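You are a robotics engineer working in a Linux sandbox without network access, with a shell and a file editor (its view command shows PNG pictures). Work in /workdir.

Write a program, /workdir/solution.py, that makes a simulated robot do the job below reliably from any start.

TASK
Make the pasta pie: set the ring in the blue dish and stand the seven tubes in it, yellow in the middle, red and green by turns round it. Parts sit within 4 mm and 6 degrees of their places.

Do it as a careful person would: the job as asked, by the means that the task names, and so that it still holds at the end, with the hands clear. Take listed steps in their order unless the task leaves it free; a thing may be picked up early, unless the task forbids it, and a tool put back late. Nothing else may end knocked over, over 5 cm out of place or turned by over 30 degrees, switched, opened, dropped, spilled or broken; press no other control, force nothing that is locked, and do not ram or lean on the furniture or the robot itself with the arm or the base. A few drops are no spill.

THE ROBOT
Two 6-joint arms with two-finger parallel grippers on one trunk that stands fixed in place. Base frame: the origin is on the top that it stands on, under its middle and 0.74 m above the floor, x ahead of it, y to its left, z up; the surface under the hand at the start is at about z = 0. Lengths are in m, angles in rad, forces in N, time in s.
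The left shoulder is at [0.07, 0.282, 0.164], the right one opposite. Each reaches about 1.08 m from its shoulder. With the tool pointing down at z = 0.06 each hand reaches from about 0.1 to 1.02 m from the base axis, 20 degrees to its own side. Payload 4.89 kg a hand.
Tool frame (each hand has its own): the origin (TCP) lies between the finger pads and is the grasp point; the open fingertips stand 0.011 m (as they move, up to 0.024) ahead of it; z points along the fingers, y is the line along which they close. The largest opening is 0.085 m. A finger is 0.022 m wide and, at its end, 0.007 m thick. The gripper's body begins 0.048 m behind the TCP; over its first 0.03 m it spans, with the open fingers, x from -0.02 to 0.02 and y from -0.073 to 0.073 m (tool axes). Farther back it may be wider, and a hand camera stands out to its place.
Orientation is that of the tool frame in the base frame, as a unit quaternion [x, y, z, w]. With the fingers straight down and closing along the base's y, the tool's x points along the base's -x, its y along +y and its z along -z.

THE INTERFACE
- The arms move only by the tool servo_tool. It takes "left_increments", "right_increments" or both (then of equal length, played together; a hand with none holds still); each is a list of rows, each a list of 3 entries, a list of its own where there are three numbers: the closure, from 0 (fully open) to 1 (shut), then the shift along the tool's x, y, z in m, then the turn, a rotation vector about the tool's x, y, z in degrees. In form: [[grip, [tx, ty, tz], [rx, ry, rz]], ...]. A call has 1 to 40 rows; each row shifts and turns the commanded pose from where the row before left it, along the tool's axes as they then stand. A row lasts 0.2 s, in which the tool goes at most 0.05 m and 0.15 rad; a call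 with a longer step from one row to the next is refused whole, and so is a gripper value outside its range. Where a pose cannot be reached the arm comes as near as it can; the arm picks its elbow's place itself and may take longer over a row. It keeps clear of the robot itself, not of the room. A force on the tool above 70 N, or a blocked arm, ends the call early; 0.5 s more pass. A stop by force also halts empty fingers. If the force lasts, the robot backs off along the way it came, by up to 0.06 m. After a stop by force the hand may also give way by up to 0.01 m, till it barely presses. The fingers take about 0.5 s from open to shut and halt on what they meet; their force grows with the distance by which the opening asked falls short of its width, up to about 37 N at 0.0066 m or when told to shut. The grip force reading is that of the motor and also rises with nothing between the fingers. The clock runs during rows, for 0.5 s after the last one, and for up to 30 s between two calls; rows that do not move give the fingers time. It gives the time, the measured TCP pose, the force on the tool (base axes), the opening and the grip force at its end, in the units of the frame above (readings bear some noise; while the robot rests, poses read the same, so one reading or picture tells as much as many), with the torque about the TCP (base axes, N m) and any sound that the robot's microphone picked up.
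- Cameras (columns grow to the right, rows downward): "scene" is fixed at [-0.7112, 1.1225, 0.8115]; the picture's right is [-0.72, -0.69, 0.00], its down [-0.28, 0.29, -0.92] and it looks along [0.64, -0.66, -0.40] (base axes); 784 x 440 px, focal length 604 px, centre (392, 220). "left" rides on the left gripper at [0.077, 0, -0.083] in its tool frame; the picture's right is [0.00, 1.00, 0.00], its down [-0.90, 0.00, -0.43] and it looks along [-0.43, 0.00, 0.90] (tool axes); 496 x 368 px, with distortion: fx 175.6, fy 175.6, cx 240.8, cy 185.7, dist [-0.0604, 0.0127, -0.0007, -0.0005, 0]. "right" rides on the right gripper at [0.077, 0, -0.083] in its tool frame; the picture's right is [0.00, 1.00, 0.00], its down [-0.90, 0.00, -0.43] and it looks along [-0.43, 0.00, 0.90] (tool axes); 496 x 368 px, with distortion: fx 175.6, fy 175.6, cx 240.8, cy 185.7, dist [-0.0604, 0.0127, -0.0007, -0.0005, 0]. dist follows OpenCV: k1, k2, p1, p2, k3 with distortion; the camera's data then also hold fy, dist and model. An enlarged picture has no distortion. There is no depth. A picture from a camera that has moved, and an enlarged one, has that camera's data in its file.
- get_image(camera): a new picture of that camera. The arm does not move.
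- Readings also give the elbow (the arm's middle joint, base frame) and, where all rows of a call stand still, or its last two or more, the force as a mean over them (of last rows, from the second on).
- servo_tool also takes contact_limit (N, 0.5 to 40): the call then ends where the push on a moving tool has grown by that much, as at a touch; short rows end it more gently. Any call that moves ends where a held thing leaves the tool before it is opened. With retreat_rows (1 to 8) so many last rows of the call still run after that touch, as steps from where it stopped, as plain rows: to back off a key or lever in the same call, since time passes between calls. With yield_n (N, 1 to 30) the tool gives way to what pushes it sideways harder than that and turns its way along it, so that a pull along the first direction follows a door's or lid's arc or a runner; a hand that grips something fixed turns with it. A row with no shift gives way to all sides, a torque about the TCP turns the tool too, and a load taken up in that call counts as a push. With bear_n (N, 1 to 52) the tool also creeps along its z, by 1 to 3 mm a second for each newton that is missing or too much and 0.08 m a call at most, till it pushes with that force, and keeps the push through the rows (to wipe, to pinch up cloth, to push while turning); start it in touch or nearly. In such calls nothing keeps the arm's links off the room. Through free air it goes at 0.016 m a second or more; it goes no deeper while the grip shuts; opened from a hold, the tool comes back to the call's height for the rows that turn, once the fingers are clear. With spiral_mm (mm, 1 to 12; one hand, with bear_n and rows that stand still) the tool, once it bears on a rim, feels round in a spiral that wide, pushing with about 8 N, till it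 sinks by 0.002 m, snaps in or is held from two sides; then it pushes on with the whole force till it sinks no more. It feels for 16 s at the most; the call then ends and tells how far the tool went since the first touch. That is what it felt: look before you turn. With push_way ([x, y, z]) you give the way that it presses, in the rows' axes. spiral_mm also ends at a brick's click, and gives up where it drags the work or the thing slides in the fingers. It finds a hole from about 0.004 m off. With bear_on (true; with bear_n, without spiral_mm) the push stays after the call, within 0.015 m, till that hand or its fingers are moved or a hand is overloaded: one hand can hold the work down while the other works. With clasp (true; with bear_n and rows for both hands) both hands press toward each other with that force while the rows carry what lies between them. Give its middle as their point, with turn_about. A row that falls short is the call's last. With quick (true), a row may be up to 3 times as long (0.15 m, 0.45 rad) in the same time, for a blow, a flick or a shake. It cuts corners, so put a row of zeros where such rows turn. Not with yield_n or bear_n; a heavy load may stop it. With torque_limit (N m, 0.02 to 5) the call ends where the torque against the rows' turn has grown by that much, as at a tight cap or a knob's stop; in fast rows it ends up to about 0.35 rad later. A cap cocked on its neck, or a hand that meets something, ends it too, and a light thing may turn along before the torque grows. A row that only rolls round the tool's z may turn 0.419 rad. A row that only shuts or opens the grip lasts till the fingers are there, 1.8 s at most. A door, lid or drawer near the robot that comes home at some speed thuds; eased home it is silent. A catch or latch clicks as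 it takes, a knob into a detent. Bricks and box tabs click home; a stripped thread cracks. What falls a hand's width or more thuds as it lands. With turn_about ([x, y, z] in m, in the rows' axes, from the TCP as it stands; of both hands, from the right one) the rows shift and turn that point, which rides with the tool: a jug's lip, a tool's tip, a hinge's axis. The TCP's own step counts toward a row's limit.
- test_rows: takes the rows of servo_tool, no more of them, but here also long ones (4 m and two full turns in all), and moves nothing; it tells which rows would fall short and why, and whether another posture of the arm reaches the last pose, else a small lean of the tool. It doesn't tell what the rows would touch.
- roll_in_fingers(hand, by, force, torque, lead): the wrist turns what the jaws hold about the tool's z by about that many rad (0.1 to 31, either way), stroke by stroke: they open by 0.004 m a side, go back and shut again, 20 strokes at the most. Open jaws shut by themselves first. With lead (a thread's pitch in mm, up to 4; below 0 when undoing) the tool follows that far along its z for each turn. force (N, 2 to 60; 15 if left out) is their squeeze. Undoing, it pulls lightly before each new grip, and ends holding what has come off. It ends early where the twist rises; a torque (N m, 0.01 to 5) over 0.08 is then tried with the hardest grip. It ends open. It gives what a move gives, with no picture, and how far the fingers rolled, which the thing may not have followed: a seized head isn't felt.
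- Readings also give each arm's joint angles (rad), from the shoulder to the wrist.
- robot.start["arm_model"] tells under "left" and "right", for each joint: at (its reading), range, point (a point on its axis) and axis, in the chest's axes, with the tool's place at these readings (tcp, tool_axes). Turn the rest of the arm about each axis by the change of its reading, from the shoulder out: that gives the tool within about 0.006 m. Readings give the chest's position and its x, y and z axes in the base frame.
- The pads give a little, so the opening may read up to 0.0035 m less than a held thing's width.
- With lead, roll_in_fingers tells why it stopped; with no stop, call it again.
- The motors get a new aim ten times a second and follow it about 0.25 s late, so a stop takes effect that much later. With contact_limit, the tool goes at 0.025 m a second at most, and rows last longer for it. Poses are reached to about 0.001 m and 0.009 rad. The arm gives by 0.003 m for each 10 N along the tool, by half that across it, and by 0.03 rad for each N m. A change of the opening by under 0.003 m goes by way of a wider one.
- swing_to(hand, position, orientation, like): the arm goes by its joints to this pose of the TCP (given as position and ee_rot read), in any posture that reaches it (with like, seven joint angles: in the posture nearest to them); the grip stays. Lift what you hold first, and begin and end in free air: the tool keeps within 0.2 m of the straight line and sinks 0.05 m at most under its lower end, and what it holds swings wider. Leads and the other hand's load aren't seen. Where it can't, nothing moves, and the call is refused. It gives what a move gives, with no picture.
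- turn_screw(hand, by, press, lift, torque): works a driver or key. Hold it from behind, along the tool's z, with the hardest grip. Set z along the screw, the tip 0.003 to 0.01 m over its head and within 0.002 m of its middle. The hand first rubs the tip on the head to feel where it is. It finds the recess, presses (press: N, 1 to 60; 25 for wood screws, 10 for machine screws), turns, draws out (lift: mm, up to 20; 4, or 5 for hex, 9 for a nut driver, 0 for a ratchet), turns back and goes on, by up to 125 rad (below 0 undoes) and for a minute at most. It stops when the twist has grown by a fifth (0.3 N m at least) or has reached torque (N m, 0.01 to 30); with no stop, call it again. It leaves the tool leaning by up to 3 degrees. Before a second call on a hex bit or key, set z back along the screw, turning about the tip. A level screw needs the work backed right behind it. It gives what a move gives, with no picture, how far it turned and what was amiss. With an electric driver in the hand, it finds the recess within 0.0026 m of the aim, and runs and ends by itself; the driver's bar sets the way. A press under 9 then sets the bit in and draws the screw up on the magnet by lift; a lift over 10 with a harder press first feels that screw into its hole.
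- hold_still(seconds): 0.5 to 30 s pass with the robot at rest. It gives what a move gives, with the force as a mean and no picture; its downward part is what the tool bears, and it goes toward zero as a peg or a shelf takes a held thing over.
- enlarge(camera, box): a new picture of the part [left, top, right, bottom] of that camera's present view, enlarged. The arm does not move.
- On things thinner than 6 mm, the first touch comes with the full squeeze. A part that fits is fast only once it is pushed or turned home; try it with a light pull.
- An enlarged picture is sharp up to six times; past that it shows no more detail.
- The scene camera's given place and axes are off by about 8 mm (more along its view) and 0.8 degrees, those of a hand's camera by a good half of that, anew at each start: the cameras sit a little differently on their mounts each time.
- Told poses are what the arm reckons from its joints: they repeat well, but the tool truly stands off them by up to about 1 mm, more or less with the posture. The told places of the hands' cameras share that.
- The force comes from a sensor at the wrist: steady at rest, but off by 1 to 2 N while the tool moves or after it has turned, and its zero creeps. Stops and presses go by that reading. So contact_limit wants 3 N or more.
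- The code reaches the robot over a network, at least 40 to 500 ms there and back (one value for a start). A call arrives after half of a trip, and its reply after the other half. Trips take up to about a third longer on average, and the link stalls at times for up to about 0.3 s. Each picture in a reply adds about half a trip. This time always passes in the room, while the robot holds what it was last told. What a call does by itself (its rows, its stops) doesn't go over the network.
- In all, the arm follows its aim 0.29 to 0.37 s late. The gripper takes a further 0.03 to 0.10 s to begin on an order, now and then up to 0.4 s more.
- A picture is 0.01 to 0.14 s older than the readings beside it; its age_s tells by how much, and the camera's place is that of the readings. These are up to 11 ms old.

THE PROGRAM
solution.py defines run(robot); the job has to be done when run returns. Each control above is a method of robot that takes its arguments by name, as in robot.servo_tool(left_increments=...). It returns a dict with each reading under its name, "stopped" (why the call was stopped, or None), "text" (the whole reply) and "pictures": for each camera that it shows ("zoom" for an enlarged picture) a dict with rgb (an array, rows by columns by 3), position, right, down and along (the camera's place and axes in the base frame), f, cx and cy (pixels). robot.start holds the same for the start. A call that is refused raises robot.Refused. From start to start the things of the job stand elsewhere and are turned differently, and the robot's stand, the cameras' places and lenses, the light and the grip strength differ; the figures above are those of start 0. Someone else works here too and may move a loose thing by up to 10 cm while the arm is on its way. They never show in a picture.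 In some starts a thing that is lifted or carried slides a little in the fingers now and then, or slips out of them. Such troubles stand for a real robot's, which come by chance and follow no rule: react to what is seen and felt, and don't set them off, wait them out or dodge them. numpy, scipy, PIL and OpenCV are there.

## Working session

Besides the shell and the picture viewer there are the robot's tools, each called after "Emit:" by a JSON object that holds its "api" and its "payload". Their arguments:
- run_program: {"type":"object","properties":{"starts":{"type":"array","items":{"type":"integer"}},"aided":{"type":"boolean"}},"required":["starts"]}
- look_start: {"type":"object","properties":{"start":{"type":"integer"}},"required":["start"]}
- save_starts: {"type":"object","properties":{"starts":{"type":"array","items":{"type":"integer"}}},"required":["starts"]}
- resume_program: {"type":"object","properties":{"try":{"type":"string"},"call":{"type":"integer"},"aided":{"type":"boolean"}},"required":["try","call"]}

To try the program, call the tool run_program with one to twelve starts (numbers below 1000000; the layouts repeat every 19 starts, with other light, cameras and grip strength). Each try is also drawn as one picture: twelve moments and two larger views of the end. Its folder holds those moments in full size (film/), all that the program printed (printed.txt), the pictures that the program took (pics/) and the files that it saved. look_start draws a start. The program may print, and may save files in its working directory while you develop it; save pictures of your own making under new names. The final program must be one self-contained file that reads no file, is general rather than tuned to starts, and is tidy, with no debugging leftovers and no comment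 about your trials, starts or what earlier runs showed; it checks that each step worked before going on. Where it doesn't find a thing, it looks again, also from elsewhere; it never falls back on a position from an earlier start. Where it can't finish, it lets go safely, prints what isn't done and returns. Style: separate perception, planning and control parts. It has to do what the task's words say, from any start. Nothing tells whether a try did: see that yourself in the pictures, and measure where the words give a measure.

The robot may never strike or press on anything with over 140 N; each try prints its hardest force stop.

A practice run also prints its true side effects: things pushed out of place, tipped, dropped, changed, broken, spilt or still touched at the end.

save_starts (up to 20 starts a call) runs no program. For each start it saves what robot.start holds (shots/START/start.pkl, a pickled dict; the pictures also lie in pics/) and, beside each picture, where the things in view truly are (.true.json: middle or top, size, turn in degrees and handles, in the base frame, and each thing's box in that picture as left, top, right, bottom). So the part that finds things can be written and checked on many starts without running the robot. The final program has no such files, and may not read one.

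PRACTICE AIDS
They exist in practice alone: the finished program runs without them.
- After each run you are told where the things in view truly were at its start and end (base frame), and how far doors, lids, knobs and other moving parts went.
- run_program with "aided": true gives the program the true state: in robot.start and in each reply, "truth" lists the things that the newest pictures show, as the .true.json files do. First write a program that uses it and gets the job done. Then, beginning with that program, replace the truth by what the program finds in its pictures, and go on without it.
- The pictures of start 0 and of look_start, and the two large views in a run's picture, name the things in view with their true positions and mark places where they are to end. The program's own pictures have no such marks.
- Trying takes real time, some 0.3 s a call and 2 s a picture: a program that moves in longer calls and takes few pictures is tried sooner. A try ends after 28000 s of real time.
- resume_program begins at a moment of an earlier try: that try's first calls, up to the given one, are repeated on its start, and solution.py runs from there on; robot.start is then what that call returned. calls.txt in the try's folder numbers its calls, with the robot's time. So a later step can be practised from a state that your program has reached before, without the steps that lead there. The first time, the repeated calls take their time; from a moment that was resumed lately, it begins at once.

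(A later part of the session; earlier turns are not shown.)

```bash
cd /workdir/dev; cat p2_planning.py
```

```text
# =============================================================================
# Planning
# =============================================================================

SAFE_HEIGHT = 0.36  # of the TCP: above the leaflet
HOVER_HEIGHT = 0.135  # of the TCP: what it carries passes over all that stands on the table
TUBE_BITE, RING_BITE = 0.011, 0.017  # how far the fingertips reach below a thing's top
RELEASE_OPENING = 0.0345
NO_LOAD = np.zeros((0, 3))


class Arm:
    """Where an arm's links lie for given poses of its tool, with the elbow up."""

    def __init__(self, model, chest):
        points, axes = np.array(model["point"]) + chest, np.array(model["axis"])
        self.foot = points[0]
        self.knuckle_length = abs((points[6] - points[5]) @ axes[5])
        wrist = points[5] + axes[5] * ((points[6] - points[5]) @ axes[5])
        self.tool_length = np.linalg.norm(model["tcp"] + chest - wrist)
        self.offset = (wrist - self.foot) @ axes[1]
        self.upper, self.fore = (np.linalg.norm(np.cross(points[b] - points[a], axes[1])) for a, b in ((1, 3), (3, 4)))
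        self.most_roll = model["range"][6][1] - 8 * DEG

    def wrist(self, positions, fingers):
        """The wrist's place, the bearing of the arm's plane and the tool's x at no roll (not yet of unit length)."""
        wrist = positions - fingers * self.tool_length
        x, y, _ = (wrist - self.foot).T
        bearing = np.arctan2(y, x) - np.arcsin(np.clip(self.offset / np.hypot(x, y), -1, 1))
        return wrist, bearing, np.cross(heading(bearing + np.pi / 2), fingers)

    def roll(self, poses):
        _, _, unrolled = self.wrist(poses[:, :3, 3], poses[:, :3, 2])
        return np.arctan2(-(unrolled * poses[:, :3, 1]).sum(1), (unrolled * poses[:, :3, 0]).sum(1))

    def links(self, poses):
        """The links as (one end, other end, radius), and how awkward each posture is (inf: out of reach)."""
        positions, fingers = poses[:, :3, 3], poses[:, :3, 2]
        wrist, bearing, unrolled = self.wrist(positions, fingers)
        ahead, aside = heading(bearing), heading(bearing + np.pi / 2) * self.offset
        knuckle = wrist + unit(unrolled) * self.knuckle_length
        out, up = ((knuckle - self.foot) * ahead).sum(1), (knuckle - self.foot)[:, 2]
        span = np.hypot(out, up)
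        rise = np.arctan2(up, out) + np.arccos(
            np.clip((self.upper ** 2 + span ** 2 - self.fore ** 2) / (2 * self.upper * span), -1, 1))
        elbow = self.foot + self.upper * (ahead * np.cos(rise)[:, None] + UP * np.sin(rise)[:, None])
        links = [(self.foot + 0.3 * aside, self.foot + 1.1 * aside, 0.062),
                 (self.foot + aside, elbow + aside, 0.052),
                 (elbow, elbow + 1.1 * aside, 0.062),
                 (elbow, knuckle - aside, 0.045),
                 (knuckle - aside, knuckle, 0.045),
                 (knuckle + unit(unrolled) * 0.015, wrist, 0.045),
                 (wrist - fingers * 0.015, positions - fingers * 0.115, 0.042)]
        bend, roll = np.linalg.norm(unrolled, axis=1), np.abs(self.roll(poses))
        awkward = (ramp(span, 0.4, 0.15) + ramp(span, 0.55, 0.85) + ramp(bend, 0.7, 0.3) + ramp(out, 0.2, 0.0)
                   + ramp(-np.sign(self.foot[1]) * positions[:, 1], 0.12, 0.35) + 0.03 * roll ** 2)
        possible = ((span > 0.15) & (span < 0.97 * (self.upper + self.fore)) & (bend > 0.3) & (roll < self.most_roll)
                    & (level_gap(wrist, self.foot) > abs(self.offset) + 0.025) & (np.abs(bearing) < 110 * DEG))
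        return links, np.where(possible, awkward, np.inf)

    def sweep(self, start, goal, vias=()):
        """Poses from start to goal past these points, with the wrist rolling evenly within its range."""
        corners = np.array([start[:3, 3], *vias, goal[:3, 3]])
        along = np.r_[0.0, np.cumsum(np.linalg.norm(np.diff(corners, axis=0), axis=1) + 1e-9)]
        first, last = self.roll(np.array([start, goal]))
        swing = abs(last - first) + 1.5 * np.linalg.norm(goal[:3, 2] - start[:3, 2])
        shares = np.linspace(0, 1, int(max(along[-1] / 0.035, swing / 0.1)) + 2)[1:]
        positions = np.stack([np.interp(shares * along[-1], along, column) for column in corners.T], -1)
        fingers = unit(start[:3, 2] + shares[:, None] * (goal[:3, 2] - start[:3, 2]))
        unrolled = unit(self.wrist(positions, fingers)[2])
        return [make_pose(position, np.c_[x, np.cross(z, x), z] @ turn(UP * roll))
                for position, x, z, roll in zip(positions, unrolled, fingers, first + shares * (last - first))]


@dataclass
class Solid:
    """A box of these half sizes; with a radius, a round wall of this half thickness and half height."""
    pose: np.ndarray
    half: tuple
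    radius: float = None

    def distance(self, points):
        """Negative inside; in a thin wall the depth counts for more, lest going through it seem slight."""
        local = within(self.pose, points)
        if self.radius is not None:
            local = np.stack([np.hypot(local[..., 0], local[..., 1]) - self.radius, local[..., 2]], -1)
        beyond = np.abs(local) - self.half
        depth = np.maximum(-beyond.max(-1), 0) * max(0.005 / min(self.half), 1)
        return np.linalg.norm(np.maximum(beyond, 0), axis=-1) - depth


def rod(a, b, radius):
    a, b = np.asarray(a, float), np.asarray(b, float)
    return Solid(make_pose((a + b) / 2, tipped(unit(b - a))), (radius, np.linalg.norm(b - a) / 2), 0.0)


def low_solids(scene, but=None):
    """The things on the table."""
    solids = [Solid(board, BOARD_HALF) for board in scene.boards]
    solids += [Solid(tube.pose, (TUBE_RADIUS, TUBE_LENGTH / 2), 0.0)
               for tube in scene.loose + scene.in_dish if tube is not but]
    if scene.dish is not None:
        solids += [rod(scene.dish, scene.dish + UP * DISH_FLOOR, DISH_RADIUS),
                   Solid(make_pose(scene.dish), ((DISH_RADIUS - DISH_BORE) / 2, DISH_HEIGHT),
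                         (DISH_RADIUS + DISH_BORE) / 2)]
    if scene.ring not in (None, but):
        pose = scene.ring.pose
        solids.append(Solid(pose @ make_pose(UP * RING_HEIGHT / 2), (RING_WALL / 2, RING_HEIGHT / 2), RING_RADIUS))
        if scene.ring.clasp_seen:
            solids.append(Solid(pose @ make_pose([CLASP_REACH, 0.0, RING_HEIGHT - CLASP_HALF[2]]), CLASP_HALF))
    return solids


def tall_solids(scene, arms):
    """The robot's mast and feet, the walls at the table's far and right edges, and the leaflet."""
    solids = [rod([0, 0, 0], [0, 0, 0.06], 0.048), rod([0, 0, 0], [0, 0, 1.2], 0.022),
              Solid(make_pose([-0.015, 0.0, 0.08]), (0.078, 0.025, 0.03))]
    solids += [rod(arm.foot * [1, 1, 0], arm.foot + UP * 0.07, 0.07) for arm in arms]
    if scene.table is not None:
        solids += [Solid(make_pose(scene.table + [TABLE_HALF[0] + 1.02, 0.0, 0.0]), (1, 3, 3)),
                   Solid(make_pose(scene.table - [0.0, TABLE_HALF[1] + 1, 0.0]), (3, 1, 3))]
    if scene.leaflet is not None:
        ridge = leaflet_point(0.0, LEAFLET_LENGTH + 0.01)
        for foot in (np.zeros(3), np.array([LEAFLET_DEPTH, 0.0, 0.0])):
            solids.append(Solid(scene.leaflet @ make_pose((foot + ridge) / 2, tipped(unit(ridge - foot))),
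                                (0.005, LEAFLET_WIDTH / 2 + 0.008, np.linalg.norm(ridge - foot) / 2)))
    return solids


def hand_cloud(opening):
    """Points all over the gripper, and the margin that each is to keep."""
    def filled(box, step):
        return lattice(*(np.linspace(low, high, int((high - low) / step) + 2) for low, high in box))

    boxes, tip = hand_boxes(opening), fingertip(opening)
    points = np.vstack([filled(box, 0.018) for box in boxes]
                       + [filled((x, y, (end, end)), 0.003) for x, y, (_, end) in boxes if end > tip - 0.01])
    points = np.unique(points, axis=0)
    return points, np.interp(points[:, 2], [-0.05, -0.01], [0.005, 0.0])


def beads(links, count=7):
    """Spheres along links: their middles (pose by sphere) and their radii."""
    shares = np.linspace(0, 1, count)[:, None]
    middles = np.concatenate([a[:, None] + shares * (b - a)[:, None] for a, b, _ in links], axis=1)
    return middles, np.repeat([radius for _, _, radius in links], count)


def rest_pose(scene, arm, spot):
    """Where an idle arm waits so as to leave room above the dish and above this spot."""
    side = np.sign(arm.foot[1])
    outer = scene.table[1] + (0.57 if side > 0 else -0.33)
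    places = [[scene.table[0] + 0.3, outer], [0.5, 0.3 * side], [0.5, 0.2 * side], [0.27, outer]]
    poses = np.array([make_pose([*xy, SAFE_HEIGHT], pointing_down()) for xy in places])
    middles, radii = beads(arm.links(poses)[0])
    room = [np.hypot(level_gap(middles, point), np.maximum(middles[..., 2] - 0.42, 0)) - radii
            for point in (spot, scene.dish)]
    return poses[np.argmax(np.minimum(np.min(room, axis=(0, 2)), 0.13))]


def hover_over(pose):
    return shifted(pose, UP * max(HOVER_HEIGHT - pose[2, 3], 0.05))


@dataclass
class Visit:
    """A pose of the tool among the things on the table, reached straight from above."""
    pose: np.ndarray
    opening: float
    cost: float = 0.0
    rest_pitch: float = 0.0  # of a grasp: the tool's pitch when the thing is set down
    width: float = 2 * TUBE_RADIUS  # of a grasp: what the fingers are to find
    route: list = None  # to the pose above it


class Planner:
    """Finds clear ways for one arm, while the other one keeps its pose."""

    def __init__(self, scene, arm, other_arm, other_pose, but=None):
        self.scene, self.arm = scene, arm
        self.low, self.tall = low_solids(scene, but), tall_solids(scene, [arm, other_arm])
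        for (a,), (b,), radius in other_arm.links(other_pose[None])[0]:
            beyond = unit(b - a) * radius * 0.8
            self.tall.append(rod(a - beyond, b + beyond, radius))
        self.tall.append(rod(place(other_pose, UP * -0.12), place(other_pose, UP * 0.02), 0.095))

    def clearance(self, poses, opening, load=NO_LOAD):
        """For each pose, the least gap that the arm, the hand and its load keep (-inf: out of reach)."""
        poses = np.asarray(poses)
        gaps = np.full(len(poses), -np.inf)
        possible = np.isfinite(self.arm.links(poses)[1])
        poses = poses[possible]
        links, _ = self.arm.links(poses)
        cloud, margins = hand_cloud(opening)
        hand = np.vstack([cloud, load]) @ poses[:, :3, :3].transpose(0, 2, 1) + poses[:, None, :3, 3]
        (inner, inner_radii), (outer, outer_radii) = beads(links[:2]), beads(links[2:])
        points, margins = np.hstack([hand, outer]), np.r_[margins, np.zeros(len(load)), outer_radii + 0.012]
        distances = np.min([points[..., 2]] + [solid.distance(points) for solid in self.tall], axis=0)
        low = points[..., 2] - margins < 0.11
        distances[low] = np.min([distances[low]] + [solid.distance(points[low]) for solid in self.low], axis=0)
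        wrist, wrist_radii = beads(links[4:] + [(links[-1][1], poses[:, :3, 3], 0.04)], 4)
        own = np.linalg.norm(inner[:, :, None] - wrist[:, None], axis=-1) - inner_radii[:, None] - wrist_radii
        gaps[possible] = np.minimum((distances - margins).min(1, initial=1), own.min((1, 2), initial=1) - 0.01)
        return gaps

    def routes(self, start, goal, opening, load=NO_LOAD):
        """Ways through free air from start to goal, as lists of poses, the most direct first."""
        a, b = start[:3, 3], goal[:3, 3]
        level, high = max(a[2], b[2]), max(a[2], b[2], SAFE_HEIGHT)
        detours = ([], [[*a[:2], level], [*b[:2], level]], [[0.3, (a[1] + b[1]) / 4, level]],
                   [[0.3, a[1] / 2, level], [0.3, b[1] / 2, min(a[2], b[2])]], [[*a[:2], high], [*b[:2], high]],
                   [[0.3, a[1] / 2, a[2]], [0.3, b[1] / 2, b[2]]])
        at_start, at_goal = self.clearance([start, goal], opening, load)
        least = max(min(0.003, at_start, at_goal) - 0.002, -0.02)
        for vias in detours:
            poses = self.arm.sweep(start, goal, vias)
            if self.clearance(poses, opening, load)[0 if np.isfinite(at_start) else 3:].min(initial=at_goal) >= least:
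                yield poses

    def visits(self, start, wishes, load=NO_LOAD):
        """Those of the wished visits that can be made from the start, best first, with their routes."""
        poses, openings = np.array([wish.pose for wish in wishes]), np.array([wish.opening for wish in wishes])
        gaps = np.zeros(len(wishes))
        for opening in set(openings):
            gaps[openings == opening] = self.clearance(poses[openings == opening], opening)
        costs = np.interp(gaps, [-0.002, 0.001, 0.004, 0.015], [8, 2, 0.3, 0]) + [wish.cost for wish in wishes]
        costs += self.arm.links(poses.reshape(-1, 4, 4))[1]
        for k in np.argsort(costs):
            if gaps[k] < -0.002:
                continue
            hover = hover_over(poses[k])
            descent = self.clearance(steps(poses[k], hover, 0.008, 1), openings[k])
            if descent.min() < min(gaps[k], 0.003) - 0.001 or self.clearance([hover], FULL_OPENING, load)[0] < 0:
                continue
            for route in itertools.islice(self.routes(start, hover, openings[k] if len(load) else FULL_OPENING, load), 2):
                yield replace(wishes[k], cost=costs[k], route=route)

    def set_downs(self, start, load, pitch):
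        """Visits that set the load down on a free spot of the table, where it can be taken from above."""
        spots = table_points(self.scene, 0.035, 0.06)
        spots = spots[spots[:, 0] > 0.18 + 0.2 * np.abs(spots[:, 1])]
        room = np.min([solid.distance(spots + UP * 0.005) for solid in self.low + self.tall], axis=0)
        above = np.array([make_pose(spot + UP * 0.06, pointing_down()) for spot in spots])
        reach = np.ptp(load @ pointing_down(0.0, pitch).T, axis=0)[:2].max() / 2
        costs = (level_gap(spots, start[:3, 3]) + level_gap(spots, self.scene.dish) + self.arm.links(above)[1]
                 + 0.5 * ramp(room - reach, 0.06, 0.02) + np.where(room - reach > 0.02, 0, np.inf))
        wishes = []
        for k, yaw in itertools.product(np.argsort(costs)[:min(40, np.isfinite(costs).sum())], round_about(12)):
            axes = pointing_down(yaw, pitch)
            turned = load @ axes.T
            foot = np.r_[turned.mean(0)[:2], turned[:, 2].min()]
            wishes.append(Visit(make_pose(spots[k] - foot, axes), 0.064, costs[k]))
        return self.visits(start, wishes, load)

    def pick_ups(self, start, thing, misses):
        """Visits that grasp a thing such that it can be set down again; those like earlier misses come last."""
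        grasps, dead_ends = ring_grasps(thing) if isinstance(thing, Ring) else tube_grasps(thing), set()
        for grasp, miss in itertools.product(grasps, misses):
            if level_gap(grasp.pose[:3, 3], miss[:3, 3]) < 0.1:
                grasp.cost += 0.5 + (np.sum(grasp.pose[:3, :3] * miss[:3, :3]) > 1 + 2 * np.cos(40 * DEG))
        for grasp in self.visits(start, grasps):
            if grasp.rest_pitch in dead_ends:
                continue
            load = within(grasp.pose, thing.surface())
            if grasp.rest_pitch == 0 or next(self.set_downs(grasp.route[-1], load, grasp.rest_pitch), None):
                yield grasp
            else:
                dead_ends.add(grasp.rest_pitch)


def grasp_at(tip, axes, width):
    """The tool's pose that brings the fingertips to this point, once they have closed."""
    return make_pose(tip - axes[:, 2] * fingertip(width), axes)


def ring_grasps(ring):
    """Grasps of the ring's wall, clear of its clasp; best those that reach the dish with little roll."""
    grasps = []
    bearings = round_about(24)[3:-2] if ring.clasp_seen else round_about(24)
    for bearing, side, opening in itertools.product(bearings, (-1, 1), (0.03, 0.016)):
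        yaw = bearing + side * np.pi / 2
        tip = place(ring.pose, heading(bearing) * RING_RADIUS + UP * (RING_HEIGHT - RING_BITE))
        cost = 0.2 * wrapped(CLASP_BEARING + yaw) ** 2 + (opening < 0.03)
        grasps.append(Visit(grasp_at(tip, ring.pose[:3, :3] @ pointing_down(yaw), RING_WALL), opening, cost,
                            width=RING_WALL))
    return grasps


def tube_grasps(tube):
    """Grasps of a tube: from its end at best, else aslant to stand it up, else square on to move it."""
    grasps = []
    pitches = np.array([0, 20, 35, 45, 55, 65, 90, -20, -35, -45, -55, -65, -90]) * DEG
    for end, spin, pitch in itertools.product((tube, replace(tube, axis=-tube.axis)), round_about(24), pitches):
        axes = end.pose[:3, :3] @ pointing_down(spin, pitch)
        lean, slant = np.arccos(np.clip(-axes[2, 2], -1, 1)), abs(np.sin(pitch))
        if lean > 56 * DEG or abs(axes[2, 1]) > 0.55:
            continue
        cost = lean ** 2 + 2 * abs(axes[2, 1])
        for play, bite, tight in ((0.02, 0.008, 0.0), (0.009, 0.008, 0.5), (0.005, 0.004, 1.5)):
            width = 2 * TUBE_RADIUS
            if slant < 0.99:
                tip = end.top - end.axis * (TUBE_BITE + 0.005 * slant) + axes[:, 2] * bite * slant
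                grasps.append(Visit(grasp_at(tip, axes, width), width + play,
                                    cost + tight + 3 * (slant > 0) + 0.6 * pitch ** 2, pitch))
                continue
            for turned, width in ((axes, width), (axes @ turn(UP * np.pi / 2), TUBE_LENGTH)):
                grasps.append(Visit(grasp_at(tube.centre + axes[:, 2] * bite, turned, width), width + play,
                                    cost + tight + 7.5, width=width))
    return grasps


# --- The pie ------------------------------------------------------------------

def ring_is_seated(scene):
    ring = scene.ring
    return (ring is not None and level_gap(ring.centre, scene.dish) < 0.003 and ring.axis[2] > np.cos(3 * DEG)
            and abs(ring.pose[2, 3] - DISH_FLOOR) < 0.0025)


def ring_is_set(scene):
    leeway = 6 * DEG if scene.in_dish else 3 * DEG
    return ring_is_seated(scene) and abs(wrapped(scene.ring.bearing - CLASP_BEARING)) < leeway


def slots(scene):
    """The colour and the centre of each tube of the pie, midway between those that the dish and the ring give."""
    middle = np.r_[(scene.ring.centre + scene.dish)[:2] / 2, DISH_FLOOR + TUBE_LENGTH / 2]
    clasp = CLASP_BEARING + wrapped(scene.ring.bearing - CLASP_BEARING) / 2
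    return [(colour, middle if bearing is None else middle + TUBE_PITCH * heading(clasp + bearing * DEG))
            for colour, bearing in RECIPE]


def fills(tube, slot, leeway):
    colour, centre = slot
    return tube.colour == colour and tube.upright and np.linalg.norm(tube.centre - centre) < leeway


def unfilled_slots(scene):
    return [number for number, slot in enumerate(slots(scene))
            if not any(fills(tube, slot, TOLERANCE) for tube in scene.in_dish)]


def empty_slots(scene):
    return [number for number, (_, centre) in enumerate(slots(scene))
            if all(level_gap(tube.surface(), centre).min() > 0.009 < level_gap(tube.centre, centre)
                   for tube in scene.in_dish)]


def strays(scene, leeway=TOLERANCE):
    """The tubes in the dish that are not in a place of theirs, the uppermost first."""
    places = slots(scene) if ring_is_set(scene) else []
    return sorted((tube for tube in scene.in_dish if not any(fills(tube, slot, leeway) for slot in places)),
                  key=lambda tube: -tube.centre[2])


def in_the_way(scene, stray):
    """What may have to come out before a stray can be taken: the other tubes, the nearest first, and the ring."""
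    tubes = sorted(scene.in_dish, key=lambda tube: level_gap(tube.centre, stray.centre))[1:]
    if scene.ring is not None and level_gap(scene.ring.centre, stray.centre) < 2 * RING_RADIUS:
        return tubes + [scene.ring]
    return tubes


def undone(scene):
    """What the pie still lacks, in words."""
    if not ring_is_set(scene):
        return ["the ring is not set in the dish"]
    return [f"a {RECIPE[number][0]} tube is not in its place" for number in unfilled_slots(scene)]


def way_into(scene, centre):
    """For the slot with this centre: where a tube passes the tops of the others, then the ring's rim, then stands."""
    offsets = np.arange(-0.005, 0.00501, 0.0001)
    spots = centre + lattice(offsets, offsets, [0.0])
    off = level_gap(spots, centre)
    to_ring = RING_RADIUS - RING_WALL / 2 - TUBE_RADIUS - level_gap(spots, scene.ring.centre)
    to_tubes = np.min([off + 1] + [level_gap(spots, tube.centre) - 2 * TUBE_RADIUS for tube in scene.in_dish], axis=0)
    merits = (np.minimum(to_tubes, 0.0025) - 0.05 * off,
              np.minimum(np.minimum(to_ring, 3 * to_tubes + 0.0015), 0.002) - 0.05 * off,
              np.minimum(np.minimum(to_ring, to_tubes), 0.0004) - 0.2 * off - (off > 0.0015))
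    return [spots[np.argmax(merit)] for merit in merits]


def holding_upright(held, centre, yaw):
    """The tool's pose that holds a tube, given in the tool's frame, upright at this centre."""
    axes = pointing_down(yaw)
    axes = tipped(axes @ held.axis).T @ axes
    return make_pose(centre - axes @ held.centre, axes)


def insertions(held, seat, yaws):
    """Visits that stand a tube on its seat or, where the fingers have no room, let it slide the last bit."""
    wishes = []
    for yaw in yaws:
        pose = holding_upright(held, seat, yaw)
        lowest = place(pose, hand_cloud(RELEASE_OPENING)[0])[:, 2].min()
        lift = max(DISH_FLOOR + TUBE_LENGTH + 0.0015 - lowest, 0.0)
        wishes += [Visit(pose, RELEASE_OPENING), Visit(shifted(pose, UP * lift), RELEASE_OPENING, 1.5)]
    return wishes
```

```bash
cd /workdir/dev; cat p3_control.py; cat build.sh chaos.sh tail.py ed.py
```

```text
# =============================================================================
# Control
# =============================================================================

MOST_ROUNDS, MOST_SETBACKS, MOST_SETBACKS_IN_A_ROW, MOST_TOUCH_UPS = 100, 30, 8, 3

# Where the left hand stands to look over the table, as (x, y, z, pitch); the right one mirrors it.
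# The first two cover the table, and the others are visited while something is still missing.
LOOKOUTS = ((0.40, 0.20, 0.36, -6), (0.44, 0.30, 0.36, 18), (0.30, 0.12, 0.25, 35), (0.46, 0.34, 0.36, -18))
LOOKOUT_BOXES = ([0, 0, 300, 222], [196, 0, 496, 222])

# Views of the dish that calibrate the left hand's camera, as (y from the dish, z, yaw).
CALIBRATION = ((0.0, 0.26, 0), (0.07, 0.14, 0), (-0.07, 0.14, 0), (0.0, 0.12, -110), (0.0, 0.12, 100), (0.0, 0.12, 0))

# Pairs of views into the dish, as (y from the dish, yaw).
PIE_VIEWS = (((0.03, 0), (-0.03, 0)), ((0.0, 90), (0.0, -90)))


class Setback(Exception):
    """A step did not work out. The next round looks again and goes on from what it finds."""


class Hand:
    """One arm with its gripper and camera."""

    def __init__(self, robot, side):
        self.robot, self.side, self.sign = robot, side, 1 if side == "left" else -1
        self.reading = robot.start
        self.arm = Arm(robot.start["arm_model"][side], np.array(robot.start["chest position"]))
        self.aim, self.opening = self.pose, FULL_OPENING  # as last commanded
        self.misses = []  # poses of the grasps that came to nothing
        self.lens = robot.start["pictures"][side]
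        self.camera = np.linalg.inv(self.pose) @ make_pose(
            self.lens["position"], np.c_[self.lens["right"], self.lens["down"], self.lens["along"]])
        self.mount, self.sauce_hue = np.zeros(6), None  # of its camera, once calibrated

    @property
    def pose(self):
        return make_pose(self.reading[self.side + "_position"],
                         Rotation.from_quat(self.reading[self.side + "_ee_rot"]).as_matrix())

    @property
    def width(self):
        return self.reading[self.side + "_width"]

    def rows(self, poses):
        grip = float(np.clip(1 - self.opening / FULL_OPENING, 0, 1))
        return {self.side + "_increments": [[grip, within(a, b[:3, 3]).tolist(), (turn_between(a, b) / DEG).tolist()]
                                            for a, b in zip([self.aim, *poses], poses)]}

    def can_follow(self, route, end):
        stride = len(route) // 38 + 1
        try:
            return "every row is in reach" in self.robot.test_rows(**self.rows(route[::-stride][::-1] + [end]))
        except self.robot.Refused:
            return False

    def follow(self, poses, step=0.045, **options):
        """Move through these poses and come to rest. Returns why it was stopped, or None."""
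        poses = [pose for a, b in zip([self.aim, *poses], poses) for pose in steps(a, b, step, 0.13)]
        poses += poses[-1:] * (3 if len(poses) > 4 and not options else 1)
        for first in range(0, len(poses), 40):
            part = poses[first:first + 40]
            self.reading = self.robot.servo_tool(**self.rows(part), **options)
            self.aim = part[-1]
            if self.reading["stopped"]:
                break
        short, askew = np.linalg.norm([self.pose[:3, 3] - self.aim[:3, 3], turn_between(self.aim, self.pose)], axis=1)
        # The arm sticks and slips about its aim, so a small miss only counts in part.
        self.aim = between(self.aim, self.pose, 0.25 if short < 0.002 and askew < DEG else 1.0)
        return self.reading["stopped"] or ("the arm fell short" if short > 0.006 else None)

    def move(self, poses, **options):
        stopped = self.follow(poses, **options)
        if stopped:
            raise Setback(stopped)

    def feel_to(self, pose, step, force=4):
        """Go toward a pose until something is touched. Returns how far the tool stays above it."""
        self.follow([pose], step, contact_limit=force)
        return self.pose[2, 3] - pose[2, 3]

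    def set_opening(self, opening):
        if opening != self.opening:
            self.opening = opening
            self.follow([self.aim])

    def look(self, box):
        picture = self.robot.enlarge(camera=self.side, box=box)["pictures"]["zoom"]
        gripper = [place(self.pose, lattice(*part)) for part in hand_boxes(self.width)[:7]]
        return View(picture, self.mount).without(gripper)

    def look_at(self, point, radius):
        """An enlarged view of what lies within a radius of a point."""
        *across, depth = within(self.pose @ self.camera, point)
        slope = np.array(across) / depth
        spread, (k1, k2) = slope @ slope, self.lens["dist"][:2]
        middle = [self.lens["cx"], self.lens["cy"]] + self.lens["f"] * slope * (1 + k1 * spread + k2 * spread ** 2)
        size = np.array(self.lens["rgb"].shape[1::-1])
        half = np.minimum(self.lens["f"] * radius / depth * np.sqrt(1 + spread) * size / size[1], size / 2)
        middle = np.clip(middle, half, size - half)
        return self.look(np.r_[middle - half, middle + half].astype(int).tolist())


class Cook:
    """Makes the pie, one hand at a time."""

    def __init__(self, robot):
        self.hands = [Hand(robot, "left"), Hand(robot, "right")]
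        self.hand = self.hands[0]  # the one at work
        self.setbacks = (Setback, robot.Refused)
        self.scene = Scene()
        self.dish_known = self.table_known = False
        self.pie_seen_by = None  # the hand that has seen the pie as it is now
        self.held = self.grasp = None  # what the hand holds, in the tool frame, and how it was taken
        self.setbacks_in_a_row = self.touch_ups = 0

    # --- Getting about ---

    def other(self, hand):
        return self.hands[hand is self.hands[0]]

    def planner(self, hand, but=None, room_at=None):
        """A planner for this hand; with `room_at`, for when the other one has made room at that spot."""
        other = self.other(hand)
        pose = other.pose if room_at is None else rest_pose(self.scene, other.arm, room_at)
        return Planner(self.scene, hand.arm, other.arm, pose, but)

    def go(self, hand, goal):
        if np.allclose(hand.pose, goal, atol=0.01):
            return
        load = self.held.surface() if self.held and hand is self.hand else NO_LOAD
        for route in self.planner(hand).routes(hand.aim, goal, max(hand.width, hand.opening), load):
            if hand.can_follow(route, goal):
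                hand.move(route)
                return
        raise Setback("there is no clear way for the arm")

    def over_dish(self, aside=0.0, height=HOVER_HEIGHT + 0.01, yaw=0.0):
        return make_pose(self.scene.dish + [0.0, aside, height], pointing_down(yaw))

    def use(self, hand, spot=None):
        """Make this the hand at work, with the other one out of its way."""
        other = self.other(hand)
        rest = rest_pose(self.scene, other.arm, self.scene.dish if spot is None else spot)
        if hand.sign * hand.pose[1, 3] < -0.15 and not np.allclose(other.pose, rest, atol=0.01):
            self.go(hand, self.over_dish())
        self.go(other, rest)
        self.hand = hand

    def approach(self, visits):
        """Go above the first of these visits that the arm can make, and return it."""
        for visit in itertools.islice(visits, 40):
            if self.hand.can_follow(visit.route, visit.pose):
                self.hand.move(visit.route)
                return visit
        raise Setback("the hand has no room there")

    def rise(self):
        pose = self.hand.aim
        if pose[2, 3] < HOVER_HEIGHT - 0.005:
            self.hand.follow(steps(pose, shifted(pose, UP * 0.016), 0.008, 1) + [hover_over(pose)])

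    # --- Looking ---

    def survey(self):
        """Look over the table, from further places while something is missing."""
        views, calibrated = [], all(hand.mount.any() for hand in self.hands)
        for count, (x, y, z, pitch) in enumerate(LOOKOUTS, 1):
            for hand in (self.hand, self.other(self.hand)):
                with suppress(Setback):
                    if count > 2 and self.scene.dish is not None:
                        self.use(hand)
                    hand.opening = FULL_OPENING
                    self.go(hand, make_pose([x, y * hand.sign, z], pointing_down(0.0, pitch * DEG)))
                views += [hand.look(box) for box in LOOKOUT_BOXES]
            if count >= np.clip(self.setbacks_in_a_row, 2, len(LOOKOUTS)) and read_table(views, self.scene, tubes=calibrated):
                break
        if self.scene.dish is None:
            raise Setback("the dish was not found")
        self.dish_known, self.table_known = True, calibrated

    def calibrate(self, hand):
        """Find how the hand's camera sits on its mount, from views of the dish."""
        self.use(hand)
        views = []
        for aside, height, yaw in CALIBRATION:
            self.go(hand, self.over_dish(aside * hand.sign, height, yaw * hand.sign * DEG))
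            views.append(hand.look_at(self.scene.dish + UP * DISH_HEIGHT, 0.08))
        dish, mount, share = fit_dish(views, self.scene.dish, calibrate=True)
        if share < 0.4:
            self.dish_known = False
            raise Setback("the views of the dish do not agree")
        self.scene.dish, hand.mount = dish, mount
        hand.sauce_hue = find_sauce_hue(views, self.scene)

    def check_dish(self, views, leeway):
        """Where these close views show the dish, provided that it has not been moved."""
        dish, _, share = fit_dish(views, self.scene.dish)
        if share < 0.15 or level_gap(dish, self.scene.dish) > leeway:
            self.dish_known = False
            raise Setback("the dish is not where it was")
        return dish

    def inspect_pie(self, hand):
        """Look into the dish from two places, and from two more if something in it is amiss."""
        self.use(hand)
        hand.opening, views = FULL_OPENING, []
        for places in PIE_VIEWS:
            for aside, yaw in places:
                self.go(hand, self.over_dish(aside, yaw=yaw * DEG))
                views.append(hand.look_at(self.scene.dish + UP * 0.035, 0.07))
            move_dish(self.scene, self.check_dish(views, 0.01))
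            read_pie(views, self.scene, hand.sauce_hue)
            if not strays(self.scene):
                break
        self.pie_seen_by = hand

    def look_closely(self, thing):
        """From above a thing, place it and its neighbours anew, and return it."""
        if thing in self.scene.in_dish:
            return thing
        hand, views = self.hand, [self.hand.look_at(thing.centre, 0.09)]
        self.table_known &= read_near(views, self.scene, thing.centre)
        if isinstance(thing, Ring):
            with suppress(Setback):
                self.go(hand, shifted(hand.aim, (thing.centre - hand.aim[:3, 3]) * [1, 1, 0]))
                views.append(hand.look_at(thing.centre, 0.09))
            thing = self.scene.ring = fit_ring(views, self.scene, thing.centre, 0.012)
        else:
            alike = [tube for tube in self.scene.loose
                     if tube.colour == thing.colour and level_gap(tube.centre, thing.centre) < 0.03]
            thing = min(alike, key=lambda tube: level_gap(tube.centre, thing.centre), default=None)
        if thing is None:
            raise Setback("the thing is not where it was")
        return thing

    def look_at_held(self):
        """See how the held thing sits in the fingers now, and that the dish is still below."""
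        self.check_hold()
        hand, thing = self.hand, self.held.moved(self.hand.pose)
        if isinstance(thing, Ring):
            thing, _ = fit_rim([hand.look_at(thing.top, 0.068)], thing, 0.008, (1, 0, 1, 0, 1, 0), hand.pose)
        else:
            thing = fit_held_tube(hand.look_at(thing.top, 0.028), thing, hand.pose)
        if thing is None:
            raise Setback("the thing does not sit in the fingers as it should")
        self.held = thing.moved(np.linalg.inv(hand.pose))
        self.check_dish([hand.look_at(self.scene.dish + UP * DISH_HEIGHT, 0.075)], 0.003)

    # --- Handling ---

    def choose(self, things):
        """The thing among these that is easiest to take, and the hand for it; None if none can be taken."""
        choices = []
        for thing, hand in itertools.product(things, self.hands):
            if grasp := next(self.planner(hand, thing, thing.centre).pick_ups(hand.aim, thing, hand.misses), None):
                choices.append((grasp.cost + 0.4 * (hand is not self.hand), thing, hand))
        return min(choices, key=lambda choice: choice[0])[1:] if choices else None

    def take(self, thing, hand):
        hand.misses.append(make_pose(thing.centre))
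        self.use(hand, thing.centre)
        hand.opening = FULL_OPENING
        hand.misses[-1] = self.approach(self.planner(hand, thing).pick_ups(hand.aim, thing, hand.misses[:-1])).pose
        thing = self.look_closely(thing)
        grasp = self.approach(self.planner(hand, thing).pick_ups(hand.aim, thing, hand.misses[:-1]))
        if level_gap(thing.centre, self.scene.dish) < 2 * DISH_RADIUS:
            self.pie_seen_by = None
        hand.set_opening(grasp.opening)
        if hand.feel_to(shifted(grasp.pose, UP * 0.025), 0.005, 6) > 0.004 or hand.feel_to(grasp.pose, 0.003, 5) > 0.004:
            raise Setback("the fingers met something on the way down")
        hand.set_opening(max(grasp.width - 0.008, 0.0))
        self.held, self.grasp = thing.moved(np.linalg.inv(grasp.pose)), grasp
        self.check_hold()
        hand.misses.pop()
        self.setbacks_in_a_row = 0
        forget(self.scene, thing)
        self.rise()
        self.check_hold()

    def holds(self):
        return self.held is not None and -0.0025 < self.hand.width - self.grasp.width < 0.003

    def check_hold(self):
        if not self.holds():
            raise Setback("the fingers do not hold what they should")

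    def release(self, play):
        """Open the fingers by this much and rise."""
        self.hand.set_opening(min(self.hand.width + play, FULL_OPENING))
        self.held = None
        self.rise()

    def set_down(self):
        """Set the held thing down on a free spot of the table, upright if the grasp allows."""
        hand = self.hand
        visit = self.approach(self.planner(hand).set_downs(hand.aim, self.held.surface(), self.grasp.rest_pitch))
        self.check_hold()
        if hand.feel_to(shifted(visit.pose, UP * 0.015), 0.005, 6) > 0.003:
            raise Setback("the spot is not free")
        hand.feel_to(shifted(visit.pose, UP * -0.006), 0.0015)
        self.check_hold()
        remember(self.scene, self.held.moved(hand.pose))
        self.release(0.016)

    def set_ring(self, ring, hand):
        """Bring the ring into the dish, with its clasp as the leaflet shows it."""
        def seat():
            return (make_pose(self.scene.dish + UP * DISH_FLOOR, turn(UP * CLASP_BEARING))
                    @ np.linalg.inv(self.held.pose))

        self.take(ring, hand)
        self.pie_seen_by = None
        self.go(hand, hover_over(seat()))
        self.look_at_held()
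        for aside in (np.zeros(3), *heading(round_about(6)[[0, 3, 1, 4, 2, 5]]) * 0.0015):
            hand.move([shifted(seat(), aside + UP * (0.012 if aside.any() else 0.022))])
            if hand.feel_to(shifted(seat(), aside - UP * 0.003), 0.0015) < 0.007:
                self.check_hold()
                remember(self.scene, self.held.moved(hand.pose))
                self.release(0.01)
                return
            hand.move([shifted(hand.aim, UP * 0.003)])
        raise Setback("the ring caught on the dish")

    def put_aside(self, things):
        """Set the first of these things that can be taken on a free spot. Returns whether there was one."""
        for thing in things:
            if choice := self.choose([thing]):
                self.take(*choice)
                self.set_down()
                return True
        return False

    def stand_in_pie(self, tube, hand, slot):
        """Take a tube and stand it in the slot of this number, or on the table if it could only be taken aslant."""
        self.take(tube, hand)
        if abs(self.held.axis[2]) < 0.99 or not tube.upright:
            self.set_down()
            return
        self.pie_seen_by = None
        way = way_into(self.scene, slots(self.scene)[slot][1])
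        wishes = insertions(self.held, way[-1], round_about(36))
        pose = self.approach(self.planner(hand).visits(hand.aim, wishes, self.held.surface())).pose
        for _ in range(3):
            self.look_at_held()
            if self.insert(way, np.arctan2(-pose[1, 0], -pose[0, 0])):
                self.release(RELEASE_OPENING - hand.width)
                return
            self.rise()
        raise Setback("the tube caught on its way in")

    def insert(self, way, yaw):
        """Lower the held tube along its way by feel. Returns whether it went in."""
        hand = self.hand
        visit = next(self.planner(hand).visits(hand.aim, insertions(self.held, way[-1], [yaw])), None)
        if visit is None:
            raise Setback("the hand has no room there")
        past_tubes, past_ring = (holding_upright(self.held, centre, yaw) for centre in way[:2])
        hand.move([shifted(past_tubes, UP * (TUBE_LENGTH + height)) for height in (0.009, 0.005)])
        for pose, height in ((past_tubes, RING_HEIGHT + 0.007), (past_ring, RING_HEIGHT + 0.003),
                             (past_ring, RING_HEIGHT - 0.006)):
            if hand.feel_to(shifted(pose, UP * height), 0.0015) > 0.003:
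                return False
        hand.feel_to(visit.pose, 0.002, 5)
        self.check_hold()
        return place(hand.pose, self.held.centre)[2] - way[-1][2] < TUBE_BITE + 0.006

    def let_go(self):
        """After a setback: put down what the hand still holds, and leave it open and raised."""
        self.table_known = False
        if self.held is not None:
            self.pie_seen_by = None
        for put_down in (self.set_down, self.put_back):
            if self.holds():
                with suppress(*self.setbacks):
                    self.rise()
                    put_down()
        if self.holds():
            self.hand.feel_to(shifted(self.hand.aim, UP * -self.held.moved(self.hand.aim).surface()[:, 2].min()), 0.003)
        self.release(0.013 if self.held else 0.0)

    def put_back(self):
        self.go(self.hand, hover_over(self.grasp.pose))
        self.hand.feel_to(self.grasp.pose, 0.003)
        self.release(0.013)

    # --- The job ---

    def next_step(self):
        """Do the next thing that the pie lacks. Returns whether the pie was found complete."""
        scene = self.scene
        if not self.dish_known:
            self.survey()
        for hand in self.hands[::-1]:
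            if not hand.mount.any():
                self.calibrate(hand)
        if self.pie_seen_by is None:
            self.inspect_pie(self.hand)
        wrong = strays(scene)
        untidy = strays(scene, 0.75 * TOLERANCE) if self.touch_ups < MOST_TOUCH_UPS else []
        if not (undone(scene) or untidy):
            return True
        if not self.table_known:
            self.survey()
        if wrong:
            if not self.put_aside(wrong + in_the_way(scene, wrong[0])):
                raise Setback("a tube that is wrong in the dish cannot be taken out")
        elif untidy:
            self.touch_ups += 1
            self.put_aside(untidy)
        elif not ring_is_set(scene):
            self.add_ring()
        else:
            self.add_tube()
        return False

    def add_ring(self):
        if self.scene.ring is None or not (choice := self.choose([self.scene.ring])):
            raise Setback("the ring is not to be had")
        if self.pie_seen_by is choice[1]:
            self.set_ring(*choice)
        else:
            self.inspect_pie(choice[1])

    def add_tube(self):
        for slot in empty_slots(self.scene):
            if choice := self.choose([tube for tube in self.scene.loose if tube.colour == RECIPE[slot][0]]):
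                break
        else:
            self.pie_seen_by = None
            raise Setback("the missing tubes are not to be had")
        tube, hand = choice
        if self.pie_seen_by is hand or not tube.upright:
            self.stand_in_pie(tube, hand, slot)
        else:
            self.inspect_pie(hand)

    def make_pie(self):
        for hand in self.hands:
            hand.follow([shifted(hand.aim, UP * max(SAFE_HEIGHT - hand.aim[2, 3], 0.0))])
        done, setbacks = False, 0
        for _ in range(MOST_ROUNDS):
            try:
                done = self.next_step()
            except self.setbacks as setback:
                self.note(setback)
                self.let_go()
                setbacks, self.setbacks_in_a_row = setbacks + 1, self.setbacks_in_a_row + 1
            if done or setbacks >= MOST_SETBACKS or self.setbacks_in_a_row >= MOST_SETBACKS_IN_A_ROW:
                break
        for hand in (self.hand, self.other(self.hand)):
            with suppress(*self.setbacks):
                self.go(hand, make_pose([0.44, 0.3 * hand.sign, SAFE_HEIGHT], pointing_down()))
        print("The pasta pie is made." if done else "Not done: " + "; ".join(undone(self.scene) or ["the last check"]))

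    def note(self, setback):
        print("Looking again:", setback)


def run(robot):
    Cook(robot).make_pie()
#!/bin/sh
# build.sh [max setbacks]: with an argument, adds the dev tail
cd /workdir/dev
cat p0_common.py > ../solution.py; for p in p1_perception.py p2_planning.py p3_control.py; do printf '\n\n' >> ../solution.py; cat $p >> ../solution.py; done
python3 - <<'P'
import re
s=open('/workdir/solution.py').read(); open('/workdir/solution.py','w').write(re.sub(r'\n{4,}','\n\n\n',s))
P
cp ../solution.py lib.py
if [ -n "$1" ]; then cat tail.py >> ../solution.py; echo "_MAXSB=$1" >> ../solution.py; fi
python3 -c "import ast;ast.parse(open('/workdir/solution.py').read())"
#!/bin/sh
cd /workdir/dev; ./build.sh ${1:-22}; cat chaos_tail.py >> ../solution.py


# ---- DEV TAIL ----
import pickle, time, traceback
_LOG=[]; _F=None; _STATE={'t':0,'n':0,'truth':None}
np.set_printoptions(precision=1,suppress=True,linewidth=200)
def _w(*a):
    _F.write('%4d %6.1f '%(_STATE['n'],_STATE['t'])+' '.join(map(str,a))+'\n'); _F.flush()
def _d(x):
    if isinstance(x,Tube): return '%s%s t%.1f'%(x.colour[0],x.centre*1000,np.degrees(np.arccos(min(1,abs(x.axis[2])))))
    if isinstance(x,Ring): return 'ring%s b%.1f t%s'%(x.pose[:3,3]*1000,x.bearing/DEG,x.axis[:2]/DEG)
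    if isinstance(x,Visit): return 'V(%s z%s x%s o%.0f c%.1f rp%.0f)'%(x.pose[:3,3]*1000,x.pose[:3,2],x.pose[:3,0],x.opening*1000,x.cost,x.rest_pitch/DEG)
    if isinstance(x,Hand): return x.side
    if isinstance(x,Scene): return 'table%s dish%s leaf%s %s boards%d\n        loose %s\n        in %s'%(_d(x.table),_d(x.dish),_d(x.leaflet),_d(x.ring),len(x.boards),_d(x.loose),_d(x.in_dish))
    if isinstance(x,np.ndarray): return str(x[:3,3]*1000) if x.shape==(4,4) else str(x*1000) if x.size<7 else '.'
    if isinstance(x,(list,tuple)): return '['+', '.join(_d(i) for i in x[:8])+']'
    if isinstance(x,View): return 'v%s'%getattr(x,'n','')
    if isinstance(x,float): return '%.4f'%x
    if isinstance(x,(str,int,bool,np.bool_,Exception)) or x is None: return str(x)
    return '.'
def _trace(owner,name,after=None):
    f=owner[name] if isinstance(owner,dict) else getattr(owner,name)
    def g(*a,**k):
        t=time.process_time(); r=f(*a,**k)
        if name!='choose' or a[1]: _w(name,*[_d(x) for x in a if not isinstance(x,Cook)],'->',_d(r),after(*a) if after else '','(%.1fs)'%(time.process_time()-t) if time.process_time()-t>1 else ''); return r
    if isinstance(owner,dict): owner[name]=g
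    else: setattr(owner,name,g)
class _Proxy:
    def __init__(s,r): s._r=r; s.start=r.start; s.Refused=r.Refused
    def __getattr__(s,n):
        def f(**k):
            _STATE['n']+=1
            r=getattr(s._r,n)(**k); _STATE['t']=r.get('time_s',_STATE['t'])
            if n=='enlarge': _STATE['pic']=r['pictures']['zoom']; _STATE['truth']=r.get('truth')
            ex={a:b for a,b in r.items() if not a.startswith(('left_','right_','chest','every','head')) and 'times;' not in a and 'stopped in' not in a and 'joints allow' not in a and a not in('text','truth','pictures','time_s') and b}
            if ex: _w('  !',n,str(ex)[:330])
            return r
        return f
_look=Hand.look
def _look2(self,box):
    v=_look(self,box); v.n=len(_LOG)
    who=[f.name for f in traceback.extract_stack() if hasattr(Cook,f.name)][-1]
    p=dict(_STATE['pic']); p['rgb']=None
    _LOG.append(dict(tag=who,call=_STATE['n'],hand=self.side,pose=self.pose,width=self.width,mount=self.mount.copy(),pic=p,truth=_STATE['truth']))
    return v
Hand.look=_look2
for _n in ('read_table','read_pie','fit_ring','fit_dish','way_into'):
    if _n in globals(): _trace(globals(),_n)
for _n in ('approach','look_closely','choose','set_down'): _trace(Cook,_n)
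_trace(Cook,'look_at_held',lambda c:_d(c.held))
for _n in ('feel_to','set_opening'): _trace(Hand,_n,lambda h,*a:'at%s w%.1f F%s'%(_d(h.pose),h.width*1000,h.reading[h.side+'_contact_force']))
_note=Cook.note
def _note2(self,e):
    _w('SETBACK',e,[f.name for f in traceback.extract_tb(e.__traceback__) if f.name!='g'][1:])
    _STATE['sb']=_STATE.get('sb',0)+1
    if _STATE['sb']>_MAXSB: raise SystemError('too many')
Cook.note=_note2
_run=run
def run(robot):
    global _F
    _F=open('trace.txt','w')
    try: _run(_Proxy(robot))
    except Exception as e: _w(traceback.format_exc()); print('CRASH',repr(e)[:80])
    finally: pickle.dump(_LOG,open('log.pkl','wb')); print('setbacks',_STATE.get('sb',0))
def rep(f,*pairs):
    s=open('/workdir/dev/'+f).read()
    for a,b in zip(pairs[::2],pairs[1::2]):
        assert s.count(a)==1,(s.count(a),a)
        s=s.replace(a,b)
    open('/workdir/dev/'+f,'w').write(s)
def sub(f,a,b,new):
    s=open('/workdir/dev/'+f).read()
    i=s.index(a); j=s.index(b,i+1) if b else len(s)
    open('/workdir/dev/'+f,'w').write(s[:i]+new+s[j:])
P0,P1,P2,P3='p0_common.py','p1_perception.py','p2_planning.py','p3_control.py'
```

```bash
cd /workdir/dev; cat rl.py f6.py f7.py f3.py chaos_tail.py tr.sh sb.sh; ls ../ ../runs* ../tries* 2>/dev/null | head -120
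```

```text
import pickle,glob,cv2,sys
from lib import *
from data import montage
np.set_printoptions(precision=1,suppress=True,linewidth=170)
def load(run):
    d='/workdir/runs/'+run; L=pickle.load(open(d+'/log.pkl','rb')); F=sorted(glob.glob(d+'/pics/*zoom.png'),key=lambda f:int(f.split('/')[-1].split('_')[0]))
    assert len(F)==len(L),(len(F),len(L))
    for n,(e,f) in enumerate(zip(L,F)): e['file']=f; e['n']=n
    return L
def rgb(e): return np.ascontiguousarray(cv2.imread(e['file'])[:,:,::-1])
def view(e): return View(dict(e['pic'],rgb=rgb(e)),e['mount']).without([place(e['pose'],lattice(*b)) for b in hand_boxes(e['width'])[:7]])
if __name__=='__main__':
    L=load(sys.argv[1]); k=[int(a) for a in sys.argv[2:]]; montage([rgb(L[i]) for i in k],min(len(k),4),labels=k,scale=.75 if len(k)>3 else 1)
from f1 import draw
from rl import *
run,call=sys.argv[1],int(sys.argv[2]); ims=[]
L=load(run); E=[e for e in L if e['call']>=call and e['tag']=='inspect_pie'][:4]
dish=fit_dish([view(e) for e in E],(E[0]['pose'][:3,3]+E[1]['pose'][:3,3])/2)[0]; sc=Scene(dish=dish)
h=find_sauce_hue([view(c) for c in L if c['tag']=='calibrate' and c['hand']==E[0]['hand']],sc)
V=[view(e) for e in E]; sc.in_dish=find_standing(V,sc,dish,DISH_BORE); F=find_fallen(V,sc,h)
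print([(t['centre'],t['yaw'],t['tilt']) for t in E[0]['truth'] if level_gap(t['centre'],dish)<.06],[(t.centre*1000,np.degrees(np.arctan2(t.axis[1],t.axis[0])),t.axis[2]) for t in F])
for v,e in zip(V,E):
    im=rgb(e)
    for t in F: draw(im,v,t,(255,255,255))
    ims+=[im]
ims+=[np.uint8(np.nan_to_num(against_sauce(v,sc,h).layers['red'],nan=.3)[...,None].repeat(3,2)*255) for v in V]
montage(ims,4,scale=.75)
from f1 import draw
from rl import *
run,call=sys.argv[1],int(sys.argv[2]); ims=[]
L=load(run); E=[e for e in L if e['call']<=call and e['tag']=='inspect_pie'][-2:]+[e for e in L if e['call']>call and e['tag']=='inspect_pie'][:2]
dish=fit_dish([view(e) for e in E],(E[2]['pose'][:3,3]+E[3]['pose'][:3,3])/2)[0]; sc=Scene(dish=dish)
for e in E:
    v=view(e); print(e['call'],[np.array(t['centre'])*1000 for t in e['truth'] if level_gap(t['centre'],dish)<.06 and 'tube' in t['name']]); ims.append(rgb(e))
    for spot in white_discs(v,dish,.065,.054):
        t,sh=fit_filling([v],Tube('',spot-UP*.024)); print('   ',t.centre*1000,'%.2f'%sh,rim_colour([v],t.top),end='')
    print()
montage(ims,4,scale=.8)
# false positives of find_fallen + blue_share on ring data
import lib
from rl import *
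import time
vals=[]
_ff=lib.fit_fallen
def ff(v,s,c):
    r=_ff(v,s,c); vals.append('%s%.2f'%(c[0],r[1])); return r
lib.fit_fallen=ff
for d in sum((sorted(glob.glob('/workdir/runs/%s*'%a)) for a in sys.argv[1:]),[]):
    run=d.split('/')[-1]; L=load(run); t0=time.time(); out=[]
    dish=np.array([t for c in L for t in (c['truth'] or []) if 'dish' in t['name']][0]['centre']); dish[2]=0
    H={h:find_sauce_hue([view(c) for c in L if c['tag']=='calibrate' and c['hand']==h],Scene(dish=dish)) for h in ('left','right')}
    M=[e for e in L if e['tag']=='inspect_pie']
    for k in range(0,len(M)-1,2):
        V=[view(e) for e in M[k:k+2]]; sc=Scene(dish=dish); vals.clear()
        sc.in_dish=find_standing(V,sc,dish,DISH_BORE); F=find_fallen(V,sc,H[M[k]['hand']])
        T=[t for t in M[k]['truth'] if 'tube' in t['name'] and level_gap(t['centre'],dish)<.051]
        if vals or len(T)!=len(sc.in_dish): out.append('%d:%d/%d+%d %s'%(M[k]['n'],len(T),len(sc.in_dish),len(F),','.join(vals)))
    print(run,len(M)//2,'%.0fs'%(time.time()-t0),' | '.join(out),flush=True)
_rng=np.random.default_rng(); _COOK=[]
_init=Cook.__init__
def _init2(self,r): _init(self,r); _COOK.append(self)
Cook.__init__=_init2
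_ga=_Proxy.__getattr__
def _servo(s,**k):
    f=_ga(s,'servo_tool'); c=_COOK[0]; key=c.hand.side+'_increments'
    if key in k and c.holds() and k[key][0][0]>1-(c.grasp.width-.002)/FULL_OPENING and _STATE.get('slips',0)<_MAXSLIP:
        rows=k[key]; n=_rng.geometric(_PSLIP*(2 if isinstance(c.held,Ring) else 1))-1
        if n<len(rows):
            _STATE['slips']=_STATE.get('slips',0)+1; g=rows[0][0]; z=[0,0,0]
            f(**{**k,key:rows[:n]+[[max(g-.16,0),a,b] for _,a,b in rows[n:n+3]]})
            r=dict(f(**{key:[[g,z,z]]})); r['stopped']='simulated slip'; _w('  ! SLIP',_d(c.held)[:4],'at',_d(np.array(r[c.hand.side+'_position']))); return r
    return f(**k)
_Proxy.servo_tool=_servo
_PSLIP=.01; _MAXSLIP=7
#!/bin/sh
# tr.sh RUN from to : compact trace between call numbers
awk -v a=$2 -v b=$3 '/^ *[0-9]+ +[0-9]+\.[0-9] /{n=$1} n>=a&&n<=b' /workdir/runs/$1/trace.txt | grep -vE "${4:-fit_dish|way_into|as was asked}" | sed 's/ \+/ /g; s/-> None at//; s/\[ /[/g; s/ \]/]/g; s/\. / /g; s/\.\]/]/g; s/ t0.0//g; s/table\[[^]]*\] //; s/leaf\[[^]]*\] //' | awk '/^ loose/{if($0==last)next; last=$0} {print}' | cut -c1-${W:-260}
#!/bin/sh
# sb.sh NNN [max] : setbacks and odd replies of a run
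for d in /workdir/runs/$1_start*; do grep -E "SETBACK|  !|Error" $d/trace.txt | grep -vE "as was asked|test_rows|SETBACK simulated|! servo_tool.*held thing|heard': 'thud'.$" | sed -E "s/ +/ /g; s/^ ?([0-9]+) [0-9.]+/${d##*start}:\1/; s/'//g; s/; the commanded pose.*one//; s/next_step, //; s/SETBACK //; s/add_tube, stand_in_pie/tube/; s/\.[0-9]*//g" | cut -c1-200 | head -${2:-30}; done
../:
dev
pics
runs
shots
solution.py
start0

../runs:
002_start1
003_start17
004_start16
005_start0
005_start1
005_start2
005_start3
005_start4
005_start5
005_start6
005_start7
005_start8
005_start9
006_start10
006_start11
006_start12
006_start13
006_start14
006_start15
006_start16
006_start17
006_start18
007_start10
008_start1
008_start9
009_start1
009_start9
010_start19
010_start21
010_start22
010_start23
010_start24
010_start25
010_start26
010_start27
010_start29
010_start31
010_start32
010_start33
011_start19
012_start19
013_start19
013_start22
013_start23
013_start24
013_start26
013_start27
013_start31
013_start33
014_start27
014_start38
014_start39
014_start40
014_start41
014_start42
014_start44
014_start47
014_start48
014_start49
015_start32
015_start33
015_start34
015_start35
015_start36
015_start37
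016_start57
016_start58
016_start59
016_start60
016_start63
016_start65
016_start66
016_start68
017_start52
017_start57
017_start59
017_start61
017_start62
017_start64
```

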